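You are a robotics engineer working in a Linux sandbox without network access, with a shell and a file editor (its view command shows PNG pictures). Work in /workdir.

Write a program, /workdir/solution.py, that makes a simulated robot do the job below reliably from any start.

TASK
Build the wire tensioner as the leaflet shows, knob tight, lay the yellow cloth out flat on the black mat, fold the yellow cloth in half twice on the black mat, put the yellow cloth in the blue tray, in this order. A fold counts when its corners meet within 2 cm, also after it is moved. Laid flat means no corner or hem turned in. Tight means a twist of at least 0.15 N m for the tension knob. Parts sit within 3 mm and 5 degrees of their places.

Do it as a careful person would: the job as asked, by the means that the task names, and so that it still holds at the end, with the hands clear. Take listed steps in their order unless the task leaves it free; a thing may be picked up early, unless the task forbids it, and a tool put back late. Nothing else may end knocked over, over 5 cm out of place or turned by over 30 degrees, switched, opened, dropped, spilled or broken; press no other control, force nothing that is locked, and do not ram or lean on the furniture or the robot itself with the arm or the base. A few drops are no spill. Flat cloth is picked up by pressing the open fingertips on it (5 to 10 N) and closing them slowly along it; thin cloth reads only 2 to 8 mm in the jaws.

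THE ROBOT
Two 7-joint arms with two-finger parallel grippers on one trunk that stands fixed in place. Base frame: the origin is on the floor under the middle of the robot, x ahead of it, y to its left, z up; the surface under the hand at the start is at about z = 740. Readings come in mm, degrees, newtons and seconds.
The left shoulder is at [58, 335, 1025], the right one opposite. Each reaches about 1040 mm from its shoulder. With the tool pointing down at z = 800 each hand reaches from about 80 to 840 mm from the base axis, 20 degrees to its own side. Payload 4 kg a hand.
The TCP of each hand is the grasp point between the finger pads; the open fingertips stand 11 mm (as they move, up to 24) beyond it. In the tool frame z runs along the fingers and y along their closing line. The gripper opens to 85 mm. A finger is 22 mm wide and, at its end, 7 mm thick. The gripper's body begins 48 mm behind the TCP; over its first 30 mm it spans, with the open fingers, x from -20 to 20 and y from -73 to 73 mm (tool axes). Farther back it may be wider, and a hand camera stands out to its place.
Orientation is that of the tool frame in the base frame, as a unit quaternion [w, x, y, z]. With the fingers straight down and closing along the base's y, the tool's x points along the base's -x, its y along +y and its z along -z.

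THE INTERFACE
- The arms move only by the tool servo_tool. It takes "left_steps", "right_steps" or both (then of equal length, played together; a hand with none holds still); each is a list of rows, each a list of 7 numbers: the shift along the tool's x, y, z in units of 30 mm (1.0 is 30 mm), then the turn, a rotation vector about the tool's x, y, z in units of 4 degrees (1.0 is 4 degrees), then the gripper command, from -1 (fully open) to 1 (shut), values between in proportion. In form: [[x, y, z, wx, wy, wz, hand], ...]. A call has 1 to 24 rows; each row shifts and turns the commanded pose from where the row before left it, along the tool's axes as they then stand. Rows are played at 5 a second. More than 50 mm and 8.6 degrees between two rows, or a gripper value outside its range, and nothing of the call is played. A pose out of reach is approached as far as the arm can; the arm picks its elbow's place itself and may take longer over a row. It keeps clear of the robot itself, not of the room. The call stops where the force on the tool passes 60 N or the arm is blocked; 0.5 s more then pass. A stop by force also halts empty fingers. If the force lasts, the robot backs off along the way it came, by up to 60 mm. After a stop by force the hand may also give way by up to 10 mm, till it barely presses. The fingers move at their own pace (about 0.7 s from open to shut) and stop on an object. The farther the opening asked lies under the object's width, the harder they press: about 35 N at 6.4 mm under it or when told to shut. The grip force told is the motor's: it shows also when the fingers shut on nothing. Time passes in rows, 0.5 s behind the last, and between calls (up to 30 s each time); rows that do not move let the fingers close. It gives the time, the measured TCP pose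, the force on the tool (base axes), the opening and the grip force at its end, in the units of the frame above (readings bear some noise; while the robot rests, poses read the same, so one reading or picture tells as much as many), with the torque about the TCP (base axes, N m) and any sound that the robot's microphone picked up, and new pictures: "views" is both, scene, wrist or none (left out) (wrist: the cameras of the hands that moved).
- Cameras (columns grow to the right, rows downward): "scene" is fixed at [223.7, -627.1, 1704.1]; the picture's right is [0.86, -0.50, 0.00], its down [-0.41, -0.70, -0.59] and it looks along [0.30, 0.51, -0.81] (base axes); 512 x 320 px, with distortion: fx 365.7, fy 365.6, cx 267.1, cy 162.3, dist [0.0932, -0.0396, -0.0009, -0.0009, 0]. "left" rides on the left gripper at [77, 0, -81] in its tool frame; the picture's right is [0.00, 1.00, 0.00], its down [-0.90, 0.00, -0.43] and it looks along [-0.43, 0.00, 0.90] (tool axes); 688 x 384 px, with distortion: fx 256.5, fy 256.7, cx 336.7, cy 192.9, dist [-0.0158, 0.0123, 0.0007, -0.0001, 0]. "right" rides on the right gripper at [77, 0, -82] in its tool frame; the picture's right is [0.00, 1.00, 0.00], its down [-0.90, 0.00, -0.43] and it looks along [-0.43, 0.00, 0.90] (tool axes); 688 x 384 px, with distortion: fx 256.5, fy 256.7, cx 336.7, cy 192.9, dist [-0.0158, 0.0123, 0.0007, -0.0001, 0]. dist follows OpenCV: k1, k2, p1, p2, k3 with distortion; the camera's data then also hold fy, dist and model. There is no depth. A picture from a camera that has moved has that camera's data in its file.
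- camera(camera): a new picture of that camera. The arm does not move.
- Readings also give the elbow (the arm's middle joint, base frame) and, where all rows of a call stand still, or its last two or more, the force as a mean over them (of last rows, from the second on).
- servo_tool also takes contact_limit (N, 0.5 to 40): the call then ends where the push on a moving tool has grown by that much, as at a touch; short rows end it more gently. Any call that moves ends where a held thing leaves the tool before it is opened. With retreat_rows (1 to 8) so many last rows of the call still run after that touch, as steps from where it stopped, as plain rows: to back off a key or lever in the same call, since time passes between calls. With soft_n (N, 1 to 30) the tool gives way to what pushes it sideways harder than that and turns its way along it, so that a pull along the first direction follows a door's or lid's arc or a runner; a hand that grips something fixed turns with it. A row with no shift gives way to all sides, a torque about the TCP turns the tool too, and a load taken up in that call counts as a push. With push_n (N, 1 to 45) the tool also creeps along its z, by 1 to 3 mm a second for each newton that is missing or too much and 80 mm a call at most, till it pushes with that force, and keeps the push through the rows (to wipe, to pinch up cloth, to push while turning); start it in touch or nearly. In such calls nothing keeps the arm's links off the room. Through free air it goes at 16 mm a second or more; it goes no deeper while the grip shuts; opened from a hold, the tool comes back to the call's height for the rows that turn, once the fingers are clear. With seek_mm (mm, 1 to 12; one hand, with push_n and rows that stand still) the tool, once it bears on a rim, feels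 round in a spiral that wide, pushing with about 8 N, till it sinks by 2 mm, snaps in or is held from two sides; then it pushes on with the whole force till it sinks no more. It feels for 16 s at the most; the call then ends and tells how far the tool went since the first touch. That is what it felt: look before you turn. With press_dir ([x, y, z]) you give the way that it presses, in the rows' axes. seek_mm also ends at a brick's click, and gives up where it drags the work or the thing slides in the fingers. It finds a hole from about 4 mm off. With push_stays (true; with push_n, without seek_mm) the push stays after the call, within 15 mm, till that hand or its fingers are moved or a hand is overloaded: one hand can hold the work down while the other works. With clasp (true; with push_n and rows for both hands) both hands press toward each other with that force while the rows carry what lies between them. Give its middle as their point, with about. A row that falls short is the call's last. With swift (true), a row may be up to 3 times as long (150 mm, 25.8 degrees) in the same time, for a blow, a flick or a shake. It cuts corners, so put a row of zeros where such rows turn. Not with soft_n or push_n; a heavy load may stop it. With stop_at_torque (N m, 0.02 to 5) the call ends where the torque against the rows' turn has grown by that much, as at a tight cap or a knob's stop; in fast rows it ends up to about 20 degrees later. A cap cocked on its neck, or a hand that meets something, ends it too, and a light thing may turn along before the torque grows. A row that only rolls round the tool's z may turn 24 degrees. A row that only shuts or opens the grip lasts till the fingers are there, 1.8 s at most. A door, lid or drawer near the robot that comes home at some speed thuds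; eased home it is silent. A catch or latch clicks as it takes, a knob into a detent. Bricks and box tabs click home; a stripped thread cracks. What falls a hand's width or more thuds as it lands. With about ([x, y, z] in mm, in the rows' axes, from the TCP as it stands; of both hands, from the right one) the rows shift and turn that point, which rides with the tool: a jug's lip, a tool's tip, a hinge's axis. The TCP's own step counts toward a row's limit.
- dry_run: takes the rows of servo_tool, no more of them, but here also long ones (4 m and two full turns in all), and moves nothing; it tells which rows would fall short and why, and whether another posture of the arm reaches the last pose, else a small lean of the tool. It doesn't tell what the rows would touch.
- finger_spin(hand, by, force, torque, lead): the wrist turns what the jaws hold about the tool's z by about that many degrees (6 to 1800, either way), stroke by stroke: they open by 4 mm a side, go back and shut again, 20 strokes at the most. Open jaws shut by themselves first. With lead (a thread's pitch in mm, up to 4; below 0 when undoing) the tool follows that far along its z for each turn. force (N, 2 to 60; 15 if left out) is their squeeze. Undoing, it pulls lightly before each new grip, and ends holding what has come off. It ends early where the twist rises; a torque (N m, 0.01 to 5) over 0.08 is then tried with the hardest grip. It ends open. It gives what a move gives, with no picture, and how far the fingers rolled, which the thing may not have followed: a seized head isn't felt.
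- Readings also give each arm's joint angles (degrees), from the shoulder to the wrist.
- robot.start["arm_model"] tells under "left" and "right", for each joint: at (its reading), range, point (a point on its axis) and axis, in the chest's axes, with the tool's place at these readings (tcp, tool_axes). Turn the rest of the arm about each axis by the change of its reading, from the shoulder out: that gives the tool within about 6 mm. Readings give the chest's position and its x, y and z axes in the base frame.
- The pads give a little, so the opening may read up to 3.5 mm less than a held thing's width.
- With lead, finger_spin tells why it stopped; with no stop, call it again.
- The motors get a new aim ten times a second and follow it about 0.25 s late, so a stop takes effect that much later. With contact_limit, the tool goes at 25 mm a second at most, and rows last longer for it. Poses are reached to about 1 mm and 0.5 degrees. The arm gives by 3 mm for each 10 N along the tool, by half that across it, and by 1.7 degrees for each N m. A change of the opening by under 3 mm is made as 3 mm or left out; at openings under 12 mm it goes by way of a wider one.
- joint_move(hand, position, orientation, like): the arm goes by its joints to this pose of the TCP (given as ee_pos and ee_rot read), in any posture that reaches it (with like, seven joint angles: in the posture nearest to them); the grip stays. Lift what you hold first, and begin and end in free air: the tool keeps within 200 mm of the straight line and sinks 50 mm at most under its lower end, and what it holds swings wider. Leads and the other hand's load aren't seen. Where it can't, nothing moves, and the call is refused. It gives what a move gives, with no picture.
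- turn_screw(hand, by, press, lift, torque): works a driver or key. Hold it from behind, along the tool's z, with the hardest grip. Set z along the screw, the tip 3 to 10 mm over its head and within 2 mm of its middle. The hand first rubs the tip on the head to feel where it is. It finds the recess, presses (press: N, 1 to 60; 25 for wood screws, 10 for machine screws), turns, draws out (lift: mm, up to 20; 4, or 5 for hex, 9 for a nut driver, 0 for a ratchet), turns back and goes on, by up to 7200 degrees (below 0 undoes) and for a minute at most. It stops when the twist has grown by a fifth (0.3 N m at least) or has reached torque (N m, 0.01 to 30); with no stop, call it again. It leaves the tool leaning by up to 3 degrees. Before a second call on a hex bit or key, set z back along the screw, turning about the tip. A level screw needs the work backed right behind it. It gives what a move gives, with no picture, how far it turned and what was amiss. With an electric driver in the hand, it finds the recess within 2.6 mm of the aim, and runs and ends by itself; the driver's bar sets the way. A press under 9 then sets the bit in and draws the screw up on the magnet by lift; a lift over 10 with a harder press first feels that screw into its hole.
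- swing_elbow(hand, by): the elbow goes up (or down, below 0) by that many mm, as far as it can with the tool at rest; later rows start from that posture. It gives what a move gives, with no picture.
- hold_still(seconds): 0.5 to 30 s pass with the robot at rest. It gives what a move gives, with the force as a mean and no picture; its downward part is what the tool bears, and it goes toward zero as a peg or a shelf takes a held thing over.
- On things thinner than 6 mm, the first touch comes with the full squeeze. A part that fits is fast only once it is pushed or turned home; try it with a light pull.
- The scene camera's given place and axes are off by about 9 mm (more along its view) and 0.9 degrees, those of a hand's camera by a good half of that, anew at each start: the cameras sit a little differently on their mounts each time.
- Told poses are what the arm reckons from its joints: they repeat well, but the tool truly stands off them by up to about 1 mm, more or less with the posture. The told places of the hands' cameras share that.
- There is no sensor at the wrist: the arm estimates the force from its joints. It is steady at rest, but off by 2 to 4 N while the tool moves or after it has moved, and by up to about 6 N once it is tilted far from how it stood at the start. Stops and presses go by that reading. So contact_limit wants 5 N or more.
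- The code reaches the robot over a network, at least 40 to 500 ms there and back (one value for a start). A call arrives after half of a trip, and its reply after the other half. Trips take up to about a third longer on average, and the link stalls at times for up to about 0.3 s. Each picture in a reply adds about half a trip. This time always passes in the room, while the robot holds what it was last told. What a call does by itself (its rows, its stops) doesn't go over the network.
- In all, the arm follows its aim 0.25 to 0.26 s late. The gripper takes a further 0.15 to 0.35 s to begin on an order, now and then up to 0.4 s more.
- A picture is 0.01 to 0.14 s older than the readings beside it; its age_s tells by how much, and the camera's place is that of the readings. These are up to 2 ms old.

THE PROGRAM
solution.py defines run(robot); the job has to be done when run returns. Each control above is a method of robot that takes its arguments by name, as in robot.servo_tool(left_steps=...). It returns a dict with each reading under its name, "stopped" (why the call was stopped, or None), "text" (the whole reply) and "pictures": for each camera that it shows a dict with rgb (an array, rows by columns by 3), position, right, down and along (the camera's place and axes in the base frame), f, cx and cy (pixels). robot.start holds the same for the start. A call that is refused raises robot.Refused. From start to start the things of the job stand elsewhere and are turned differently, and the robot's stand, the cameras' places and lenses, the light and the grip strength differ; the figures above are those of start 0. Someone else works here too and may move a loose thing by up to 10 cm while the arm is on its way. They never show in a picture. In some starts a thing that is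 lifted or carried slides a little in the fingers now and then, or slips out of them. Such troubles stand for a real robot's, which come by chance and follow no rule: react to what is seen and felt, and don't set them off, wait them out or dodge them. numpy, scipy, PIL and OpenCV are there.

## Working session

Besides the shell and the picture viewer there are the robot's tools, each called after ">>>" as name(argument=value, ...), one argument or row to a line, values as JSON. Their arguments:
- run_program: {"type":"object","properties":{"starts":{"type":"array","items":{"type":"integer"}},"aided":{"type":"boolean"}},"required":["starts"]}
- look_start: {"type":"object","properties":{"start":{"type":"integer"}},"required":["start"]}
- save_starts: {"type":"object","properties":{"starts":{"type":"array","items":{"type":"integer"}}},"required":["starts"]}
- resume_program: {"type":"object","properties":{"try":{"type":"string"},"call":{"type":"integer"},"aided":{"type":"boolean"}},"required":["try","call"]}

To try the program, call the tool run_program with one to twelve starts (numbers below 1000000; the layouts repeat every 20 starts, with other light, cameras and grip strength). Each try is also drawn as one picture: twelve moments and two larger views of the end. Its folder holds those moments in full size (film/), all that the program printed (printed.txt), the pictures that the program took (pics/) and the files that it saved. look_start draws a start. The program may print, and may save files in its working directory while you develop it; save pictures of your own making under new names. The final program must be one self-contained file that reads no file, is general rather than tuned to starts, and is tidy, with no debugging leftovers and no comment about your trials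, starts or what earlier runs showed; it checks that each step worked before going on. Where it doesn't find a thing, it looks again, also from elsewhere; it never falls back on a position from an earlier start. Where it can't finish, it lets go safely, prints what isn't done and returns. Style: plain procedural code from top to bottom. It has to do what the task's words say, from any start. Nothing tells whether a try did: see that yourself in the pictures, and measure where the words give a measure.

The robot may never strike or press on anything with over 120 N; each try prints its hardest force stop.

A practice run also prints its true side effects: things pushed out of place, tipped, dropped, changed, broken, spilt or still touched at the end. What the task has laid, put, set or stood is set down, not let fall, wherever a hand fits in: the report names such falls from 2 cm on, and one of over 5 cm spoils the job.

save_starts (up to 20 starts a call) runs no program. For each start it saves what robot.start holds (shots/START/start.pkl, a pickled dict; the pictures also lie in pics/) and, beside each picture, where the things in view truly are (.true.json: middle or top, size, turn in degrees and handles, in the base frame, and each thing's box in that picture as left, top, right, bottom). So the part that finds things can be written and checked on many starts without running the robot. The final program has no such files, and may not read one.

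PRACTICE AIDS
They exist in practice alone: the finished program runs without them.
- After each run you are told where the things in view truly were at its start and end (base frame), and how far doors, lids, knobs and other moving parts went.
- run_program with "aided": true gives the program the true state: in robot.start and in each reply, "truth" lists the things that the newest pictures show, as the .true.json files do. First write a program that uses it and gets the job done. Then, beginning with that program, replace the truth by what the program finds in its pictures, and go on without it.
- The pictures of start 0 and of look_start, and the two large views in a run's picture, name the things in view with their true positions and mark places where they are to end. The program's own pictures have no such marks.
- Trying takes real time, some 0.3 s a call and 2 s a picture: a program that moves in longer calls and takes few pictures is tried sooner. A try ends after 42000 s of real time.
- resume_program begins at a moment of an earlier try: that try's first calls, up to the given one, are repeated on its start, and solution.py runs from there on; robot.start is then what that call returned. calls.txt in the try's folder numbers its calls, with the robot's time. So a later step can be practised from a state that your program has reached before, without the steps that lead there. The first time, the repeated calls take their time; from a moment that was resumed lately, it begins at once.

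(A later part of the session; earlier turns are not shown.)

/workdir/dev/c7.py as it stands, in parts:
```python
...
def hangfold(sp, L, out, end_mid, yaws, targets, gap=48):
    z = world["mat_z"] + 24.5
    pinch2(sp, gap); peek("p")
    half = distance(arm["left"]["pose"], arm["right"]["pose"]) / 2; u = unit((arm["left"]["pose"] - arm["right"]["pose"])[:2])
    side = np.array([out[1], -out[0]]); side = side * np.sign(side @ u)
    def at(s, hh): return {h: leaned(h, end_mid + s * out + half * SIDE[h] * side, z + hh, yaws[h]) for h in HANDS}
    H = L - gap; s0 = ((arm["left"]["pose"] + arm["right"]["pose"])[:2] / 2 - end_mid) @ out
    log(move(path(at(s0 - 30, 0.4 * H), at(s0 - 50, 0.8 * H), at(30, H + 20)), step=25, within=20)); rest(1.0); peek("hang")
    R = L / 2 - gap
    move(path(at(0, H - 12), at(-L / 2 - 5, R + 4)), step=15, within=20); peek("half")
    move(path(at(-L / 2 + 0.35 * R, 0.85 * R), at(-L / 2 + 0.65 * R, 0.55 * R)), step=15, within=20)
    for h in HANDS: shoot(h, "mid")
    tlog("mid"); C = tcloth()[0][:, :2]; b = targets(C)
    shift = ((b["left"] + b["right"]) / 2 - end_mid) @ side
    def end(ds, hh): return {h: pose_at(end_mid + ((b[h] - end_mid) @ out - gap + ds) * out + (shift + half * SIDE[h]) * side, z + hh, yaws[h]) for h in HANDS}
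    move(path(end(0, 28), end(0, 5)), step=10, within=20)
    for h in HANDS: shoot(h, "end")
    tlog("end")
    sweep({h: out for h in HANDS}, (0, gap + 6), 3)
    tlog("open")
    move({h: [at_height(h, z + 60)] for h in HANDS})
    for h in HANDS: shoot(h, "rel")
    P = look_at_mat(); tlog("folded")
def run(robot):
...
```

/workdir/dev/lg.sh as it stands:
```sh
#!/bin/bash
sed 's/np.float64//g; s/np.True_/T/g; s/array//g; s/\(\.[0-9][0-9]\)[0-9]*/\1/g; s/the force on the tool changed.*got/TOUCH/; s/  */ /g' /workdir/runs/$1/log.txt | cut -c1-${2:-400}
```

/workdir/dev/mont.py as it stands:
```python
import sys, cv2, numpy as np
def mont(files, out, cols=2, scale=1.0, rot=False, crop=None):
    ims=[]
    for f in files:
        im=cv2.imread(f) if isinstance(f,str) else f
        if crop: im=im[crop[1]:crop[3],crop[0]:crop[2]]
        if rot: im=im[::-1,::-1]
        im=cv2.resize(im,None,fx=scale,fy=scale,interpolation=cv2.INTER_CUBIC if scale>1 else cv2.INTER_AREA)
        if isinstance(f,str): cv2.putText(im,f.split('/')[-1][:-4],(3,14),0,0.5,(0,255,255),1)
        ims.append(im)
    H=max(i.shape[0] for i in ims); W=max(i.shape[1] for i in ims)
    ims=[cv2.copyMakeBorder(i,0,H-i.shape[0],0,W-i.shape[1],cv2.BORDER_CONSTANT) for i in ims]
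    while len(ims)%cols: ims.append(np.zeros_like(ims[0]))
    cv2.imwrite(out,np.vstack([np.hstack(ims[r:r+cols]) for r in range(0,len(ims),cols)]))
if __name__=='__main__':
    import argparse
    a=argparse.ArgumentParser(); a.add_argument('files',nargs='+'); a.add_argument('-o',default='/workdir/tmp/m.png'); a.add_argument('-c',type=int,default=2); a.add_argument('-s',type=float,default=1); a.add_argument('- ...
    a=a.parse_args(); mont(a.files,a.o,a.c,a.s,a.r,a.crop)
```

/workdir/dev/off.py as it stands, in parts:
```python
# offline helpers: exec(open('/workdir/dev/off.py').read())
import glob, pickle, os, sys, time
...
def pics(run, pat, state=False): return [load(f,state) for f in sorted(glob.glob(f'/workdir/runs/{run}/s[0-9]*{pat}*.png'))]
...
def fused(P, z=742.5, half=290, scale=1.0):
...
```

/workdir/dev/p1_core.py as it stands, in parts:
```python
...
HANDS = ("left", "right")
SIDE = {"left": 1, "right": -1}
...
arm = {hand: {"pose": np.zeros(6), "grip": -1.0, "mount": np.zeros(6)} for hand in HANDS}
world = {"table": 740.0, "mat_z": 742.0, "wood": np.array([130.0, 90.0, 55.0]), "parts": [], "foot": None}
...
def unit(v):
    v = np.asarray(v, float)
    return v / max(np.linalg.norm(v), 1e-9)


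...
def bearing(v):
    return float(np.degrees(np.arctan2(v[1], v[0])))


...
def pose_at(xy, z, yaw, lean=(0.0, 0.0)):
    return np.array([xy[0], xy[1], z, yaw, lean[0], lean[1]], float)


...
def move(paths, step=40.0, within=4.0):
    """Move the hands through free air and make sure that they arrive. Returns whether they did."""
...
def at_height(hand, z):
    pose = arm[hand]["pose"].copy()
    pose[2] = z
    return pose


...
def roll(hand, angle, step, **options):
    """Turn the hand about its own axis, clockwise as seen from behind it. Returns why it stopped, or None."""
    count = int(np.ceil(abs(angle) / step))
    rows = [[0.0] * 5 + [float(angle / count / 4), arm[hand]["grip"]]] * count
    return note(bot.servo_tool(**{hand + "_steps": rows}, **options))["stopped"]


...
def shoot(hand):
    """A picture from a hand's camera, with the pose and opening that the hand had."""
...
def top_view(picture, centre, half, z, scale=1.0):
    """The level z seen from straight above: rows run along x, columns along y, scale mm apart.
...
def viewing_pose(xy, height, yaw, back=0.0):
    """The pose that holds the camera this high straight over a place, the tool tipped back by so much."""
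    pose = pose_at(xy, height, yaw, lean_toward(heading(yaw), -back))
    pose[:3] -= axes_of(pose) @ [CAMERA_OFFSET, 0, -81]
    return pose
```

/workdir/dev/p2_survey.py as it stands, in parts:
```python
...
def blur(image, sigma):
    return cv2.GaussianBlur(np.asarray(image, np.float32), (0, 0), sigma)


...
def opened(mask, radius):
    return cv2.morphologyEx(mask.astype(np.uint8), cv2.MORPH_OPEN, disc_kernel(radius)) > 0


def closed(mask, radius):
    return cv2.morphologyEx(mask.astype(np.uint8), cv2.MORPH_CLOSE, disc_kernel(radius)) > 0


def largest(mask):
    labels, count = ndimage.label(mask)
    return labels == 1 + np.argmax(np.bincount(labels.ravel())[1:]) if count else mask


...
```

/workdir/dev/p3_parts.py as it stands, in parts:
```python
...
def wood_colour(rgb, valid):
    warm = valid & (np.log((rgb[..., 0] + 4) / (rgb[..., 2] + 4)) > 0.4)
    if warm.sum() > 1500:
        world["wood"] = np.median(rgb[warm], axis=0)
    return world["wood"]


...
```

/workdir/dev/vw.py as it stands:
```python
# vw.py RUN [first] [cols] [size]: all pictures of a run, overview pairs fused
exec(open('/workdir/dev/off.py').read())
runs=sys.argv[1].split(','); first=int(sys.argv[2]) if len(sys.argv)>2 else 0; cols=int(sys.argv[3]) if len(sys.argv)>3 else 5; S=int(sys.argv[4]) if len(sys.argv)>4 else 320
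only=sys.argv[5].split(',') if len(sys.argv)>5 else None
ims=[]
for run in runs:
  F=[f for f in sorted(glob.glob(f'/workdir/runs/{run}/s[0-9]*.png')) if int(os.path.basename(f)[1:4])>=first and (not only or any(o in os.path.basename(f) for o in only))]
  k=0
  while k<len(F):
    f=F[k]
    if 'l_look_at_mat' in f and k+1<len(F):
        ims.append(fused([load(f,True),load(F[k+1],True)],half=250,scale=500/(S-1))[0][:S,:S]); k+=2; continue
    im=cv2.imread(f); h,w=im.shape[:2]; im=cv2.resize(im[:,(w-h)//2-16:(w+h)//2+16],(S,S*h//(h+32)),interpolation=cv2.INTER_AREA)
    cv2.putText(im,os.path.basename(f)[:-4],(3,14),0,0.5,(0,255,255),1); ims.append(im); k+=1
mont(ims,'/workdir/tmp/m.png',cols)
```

>>> resume_program(
  try="019_start5",
  call=90,
  aided=true,
)

```text
start 5: the program ran to its end; ended at 239 s after 24 calls; force stops 0; side effects: none; picture: runs/023_start5/film.png
truly, at the start (base frame, mm): tensioner foot middle [416.0, -389.0, 791.0], turned -11.0 degrees; pressure disc middle [308.0, -316.0, 744.0], turned -61.0 degrees; felt pad middle [314.0, -499.0, 745.0], turned 151.0 degrees; felt pad middle [328.0, -237.0, 745.0], turned 141.0 degrees; pressure disc middle [483.0, -291.0, 744.0], turned 178.0 degrees; buffer sleeve middle [630.0, -233.0, 751.0], turned -5.0 degrees; thrust collar middle [573.0, -306.0, 744.0], turned -107.0 degrees; tension knob middle [632.0, -436.0, 748.0], turned 125.0 degrees; yellow cloth middle [627.0, 359.0, 760.0], its own corners [[671.0, 427.0, 781.0], [558.0, 443.0, 745.0], [556.0, 290.0, 776.0], [673.0, 278.0, 745.0]], 24% lying open; black mat top [445.0, 0.0, 742.0], turned -90.0 degrees; tray top [366.0, 401.0, 744.0], turned -83.0 degrees; tensioner leaflet middle [794.0, -417.0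, 873.0], turned -87.0 degrees
truly, at the end (base frame, mm): tensioner foot middle [416.0, -389.0, 791.0], turned -11.0 degrees; pressure disc middle [308.0, -316.0, 744.0], turned -61.0 degrees; felt pad middle [314.0, -499.0, 745.0], turned 151.0 degrees; felt pad middle [328.0, -237.0, 745.0], turned 141.0 degrees; pressure disc middle [483.0, -291.0, 744.0], turned 178.0 degrees; buffer sleeve middle [630.0, -233.0, 751.0], turned -5.0 degrees; thrust collar middle [573.0, -306.0, 744.0], turned -107.0 degrees; tension knob middle [632.0, -436.0, 748.0], turned 125.0 degrees; yellow cloth middle [443.0, 30.0, 746.0], its own corners [[593.0, 58.0, 745.0], [298.0, 108.0, 745.0], [298.0, 116.0, 743.0], [594.0, 104.0, 748.0]], 52% lying open; black mat top [445.0, 0.0, 742.0], turned -90.0 degrees; tray top [366.0, 401.0, 744.0], turned -83.0 degrees; blue tray middle [366.0, 401.0, 752.0], turned -83.0 degrees; white tub middle [626.0, 360.0, 760.0], turned -91.0 degrees
```

```bash
cd /workdir/dev; ./lg.sh 023_start5 200; python3 vw.py 023_start5 3 5 300
```

```text
[204|1|s1] x [[583, 192, 743], [293, 184, 743], [295, -154, 743], [581, -131, 743]] 0.99 754.0 [85.2, 85.2]
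[213|15|s1] pinched [(5.3, ([575.9, 142.5, 25.7, 179.7]), ([ 0.4, 2.6, 10.9])), (2.5, ([ 304.8, 138.4, 26. , -179.5]), ([-1.3, 1.2, 9.4]))]
[213|15|s2] p [[592, 143, 743], [294, 153, 743], [296, -150, 743], [584, -127, 743]] 0.92 760.0 [5.3, 2.5]
[217|25|s2] True
[218|31|s3] hang [[594, 116, 1046], [297, 124, 1032], [297, 126, 756], [580, 119, 771]] 0.09 1064.0 [4.7, 2.5]
[223|46|s4] half [[596, -86, 868], [298, -79, 853], [297, 105, 743], [586, 81, 756]] 0.61 886.0 [4.7, 2.5]
[226|56|s6] mid [[596, -3, 808], [298, 5, 793], [297, 105, 743], [586, 81, 756]] 0.56 826.0 [4.7, 2.5]
[229|69|s8] end [[593, 32, 747], [297, 73, 744], [297, 107, 743], [583, 81, 756]] 0.51 766.0 [4.7, 2.5]
[233|80|s8] open [[593, 32, 747], [297, 73, 744], [297, 107, 743], [583, 81, 756]] 0.51 766.0 [53.9, 54.9]
[238|88|s12] folded [[593, 58, 745], [298, 108, 745], [298, 116, 743], [594, 104, 748]] 0.52 771.0 [84.9, 85.2]
```

View /workdir/tmp/m.png

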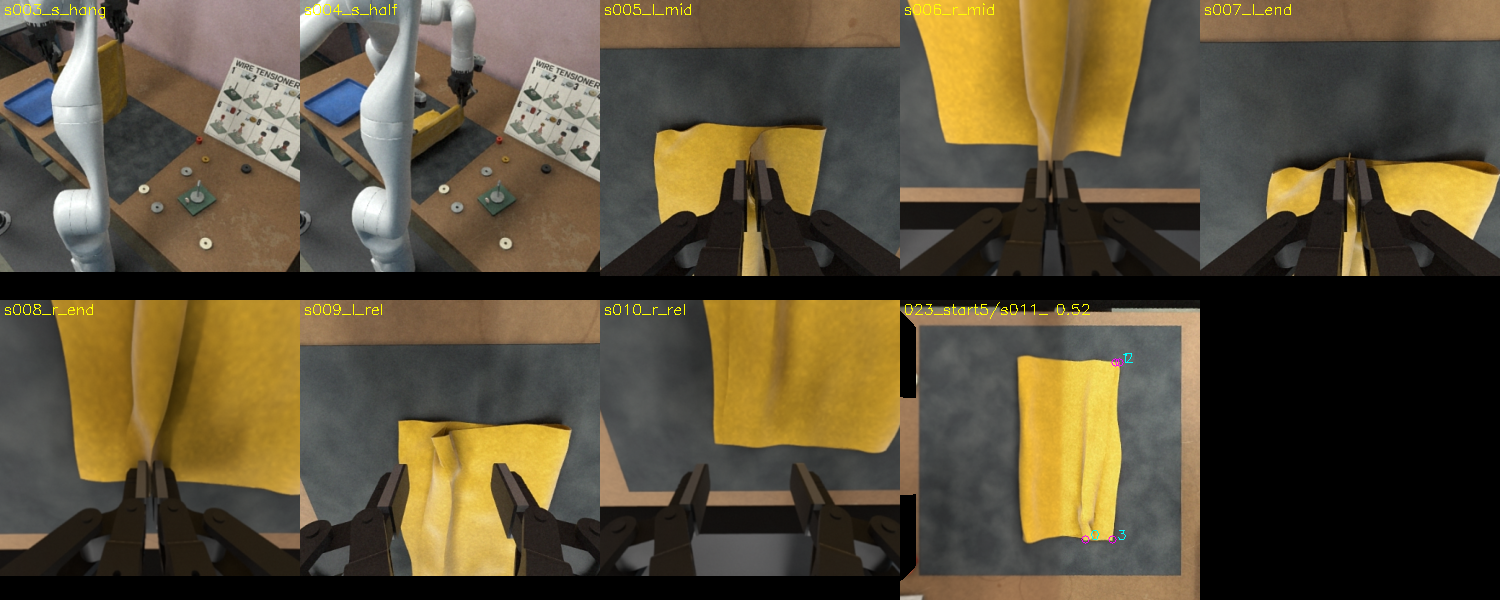

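```bash
cd /workdir/dev
cat > p5_cloth.py <<'E'


# ---------------------------------------------------------------- seeing the cloth

LONG_SIDE, SHORT_SIDE = 340.0, 290.0


def yellow_in(picture, centre, half, z, scale=1.0):
    """Where a top view is as yellow as the cloth, where it is valid, and the place of its first pixel."""
    rgb, valid, origin = top_view(picture, centre, half, z, scale)
    red, green, blue = np.moveaxis(blur(rgb, 0.7) + 4, -1, 0)
    wood = world["wood"] + 4
    excess = green - blue * wood[1] / wood[2]
    nearby = ndimage.maximum_filter(excess, 5)
    yellow = (excess > 0.08 * green) & (excess > 0.1 * nearby) & (nearby > 0.2 * green) & (green - blue > 15) & (red > green)
    return yellow & valid, valid, origin


def cloth_in(pictures, centre, half):
    """The cloth's patch in a top view, each spot taken from the nearest camera that sees it; and the view's origin."""
    yellow, nearest = False, np.inf
    for picture in pictures:
        seen, valid, origin = yellow_in(picture, centre, half, world["mat_z"] + 1)
        grid = origin + np.moveaxis(np.indices(seen.shape), 0, -1)
        away = np.where(valid, np.linalg.norm(grid - picture["position"][:2], axis=-1), np.inf)
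        yellow, nearest = np.where(away < nearest, seen, yellow), np.minimum(away, nearest)
    return ndimage.binary_fill_holes(largest(closed(opened(yellow, 1), 3))), origin


def outline_of(patch, origin):
    """Points a millimetre apart round a patch, anticlockwise."""
    points = max(cv2.findContours(np.uint8(patch), cv2.RETR_EXTERNAL, cv2.CHAIN_APPROX_NONE)[0], key=len)[:, 0, ::-1]
    points = ndimage.gaussian_filter1d(points + origin, 1.5, axis=0, mode="wrap")
    if cv2.contourArea(np.float32(points), oriented=True) < 0:
        points = points[::-1]
    points = np.vstack([points, points[:1]])
    run = np.append(0, np.cumsum(np.linalg.norm(np.diff(points, axis=0), axis=1)))
    return np.column_stack([np.interp(np.arange(0, run[-1], 1.0), run, points[:, k]) for k in (0, 1)])


def tips_of(outline):
    """The outline's pointed places, each with how much it looks like a corner of the cloth lying flat (0 to 1)."""
    ahead, behind = np.roll(outline, -22, 0) - outline, np.roll(outline, 22, 0) - outline
    angles = np.degrees(np.angle((behind @ [1, 1j]) / (ahead @ [1, 1j]))) % 360
    tips = []
    for index in np.flatnonzero((angles < 130) & (angles == ndimage.minimum_filter1d(angles, 45, mode="wrap"))):
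        sides, middles, crooked = [], [], 0.0
        for way in (1, -1):
            points = outline.take(index + way * np.arange(5, 45), 0, mode="wrap")
            _, spread, axes = np.linalg.svd(points - points.mean(0), full_matrices=False)
            sides.append(axes[0] * np.sign(axes[0] @ (points[-1] - points[0])))
            middles.append(points.mean(0))
            crooked += spread[1] / np.sqrt(len(points))
        angle = (bearing(sides[1]) - bearing(sides[0])) % 360
        run = np.linalg.lstsq(np.column_stack([sides[0], -sides[1]]), middles[1] - middles[0], rcond=None)[0]
        blunt = np.linalg.norm(outline - middles[0] - run[0] * sides[0], axis=1).min()
        doubt = (max(angle - 95, 0) / 15) ** 2 + (max(80 - angle, 0) / 50) ** 2 + (max(blunt - 2, 0) / 8) ** 2 + (crooked / 3) ** 2
        tips.append({"at": outline[index], "index": index, "angle": angle, "blunt": blunt, "score": 1 / (1 + doubt),
                     "inward": unit(unit(ahead[index]) + unit(behind[index]))})
    return tips


def overview_pose(hand):
    return viewing_pose(world["mat"]["middle"] + (0, 20 + 100 * SIDE[hand]), world["table"] + 360, 90 * SIDE[hand], 10)


def cross_over(poses, height, **options):
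    """Bring the hands up to at least this height, across and down to their poses."""
    paths = {hand: [at_height(hand, max(height, arm[hand]["pose"][2])), pose_at(pose, max(height, pose[2]), pose[3], pose[4:]), pose]
             for hand, pose in poses.items()}
    return move(paths, **options)


def look_at_mat():
    for hand in HANDS:
        arm[hand]["grip"] = -1.0
    cross_over({hand: overview_pose(hand) for hand in HANDS}, 890, step=48, within=15)
    return [shoot(hand) for hand in HANDS]
E
cat > t_cloth.py <<'E'
exec(open('/workdir/dev/off.py').read())
ims=[]; S=300
for r in sys.argv[1].split(','):
    P=pics(r,'look_at_mat',True)
    for k in range(0,len(P)-1,2):
        Q=P[k:k+2]; m=world['mat']['middle']
        rgb,v,_=top_view(Q[1],m+(0,-300),150,740,2.0); wood_colour(rgb,v)
        patch,o=cloth_in(Q,m,330)
        if patch.sum()<3000: continue
        ol=outline_of(patch,o); sc=500/S
        im,o2=fused(Q,half=250,scale=sc)
        px=lambda p:((np.asarray(p)-o2)/sc)[...,::-1].round().astype(np.int32)
        cv2.polylines(im,[px(ol)],True,(255,0,0),1)
        for t in tips_of(ol):
            q=px(t['at']); cv2.circle(im,tuple(map(int,q)),2,(0,0,255),-1); cv2.putText(im,'%.1f'%t['score'],tuple(map(int,q-18*t['inward'][::-1]-(10,-4))),0,0.4,(255,255,255),1)
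        ims.append(im[:S,:S])
a,b=(int(x) for x in sys.argv[2].split(':')) if len(sys.argv)>2 else (0,99)
mont(ims[a:b],'/workdir/tmp/m.png',5)
E
python3 t_cloth.py 016_start0,016_start1,016_start5,016_start2
```

```text
(no output)
```

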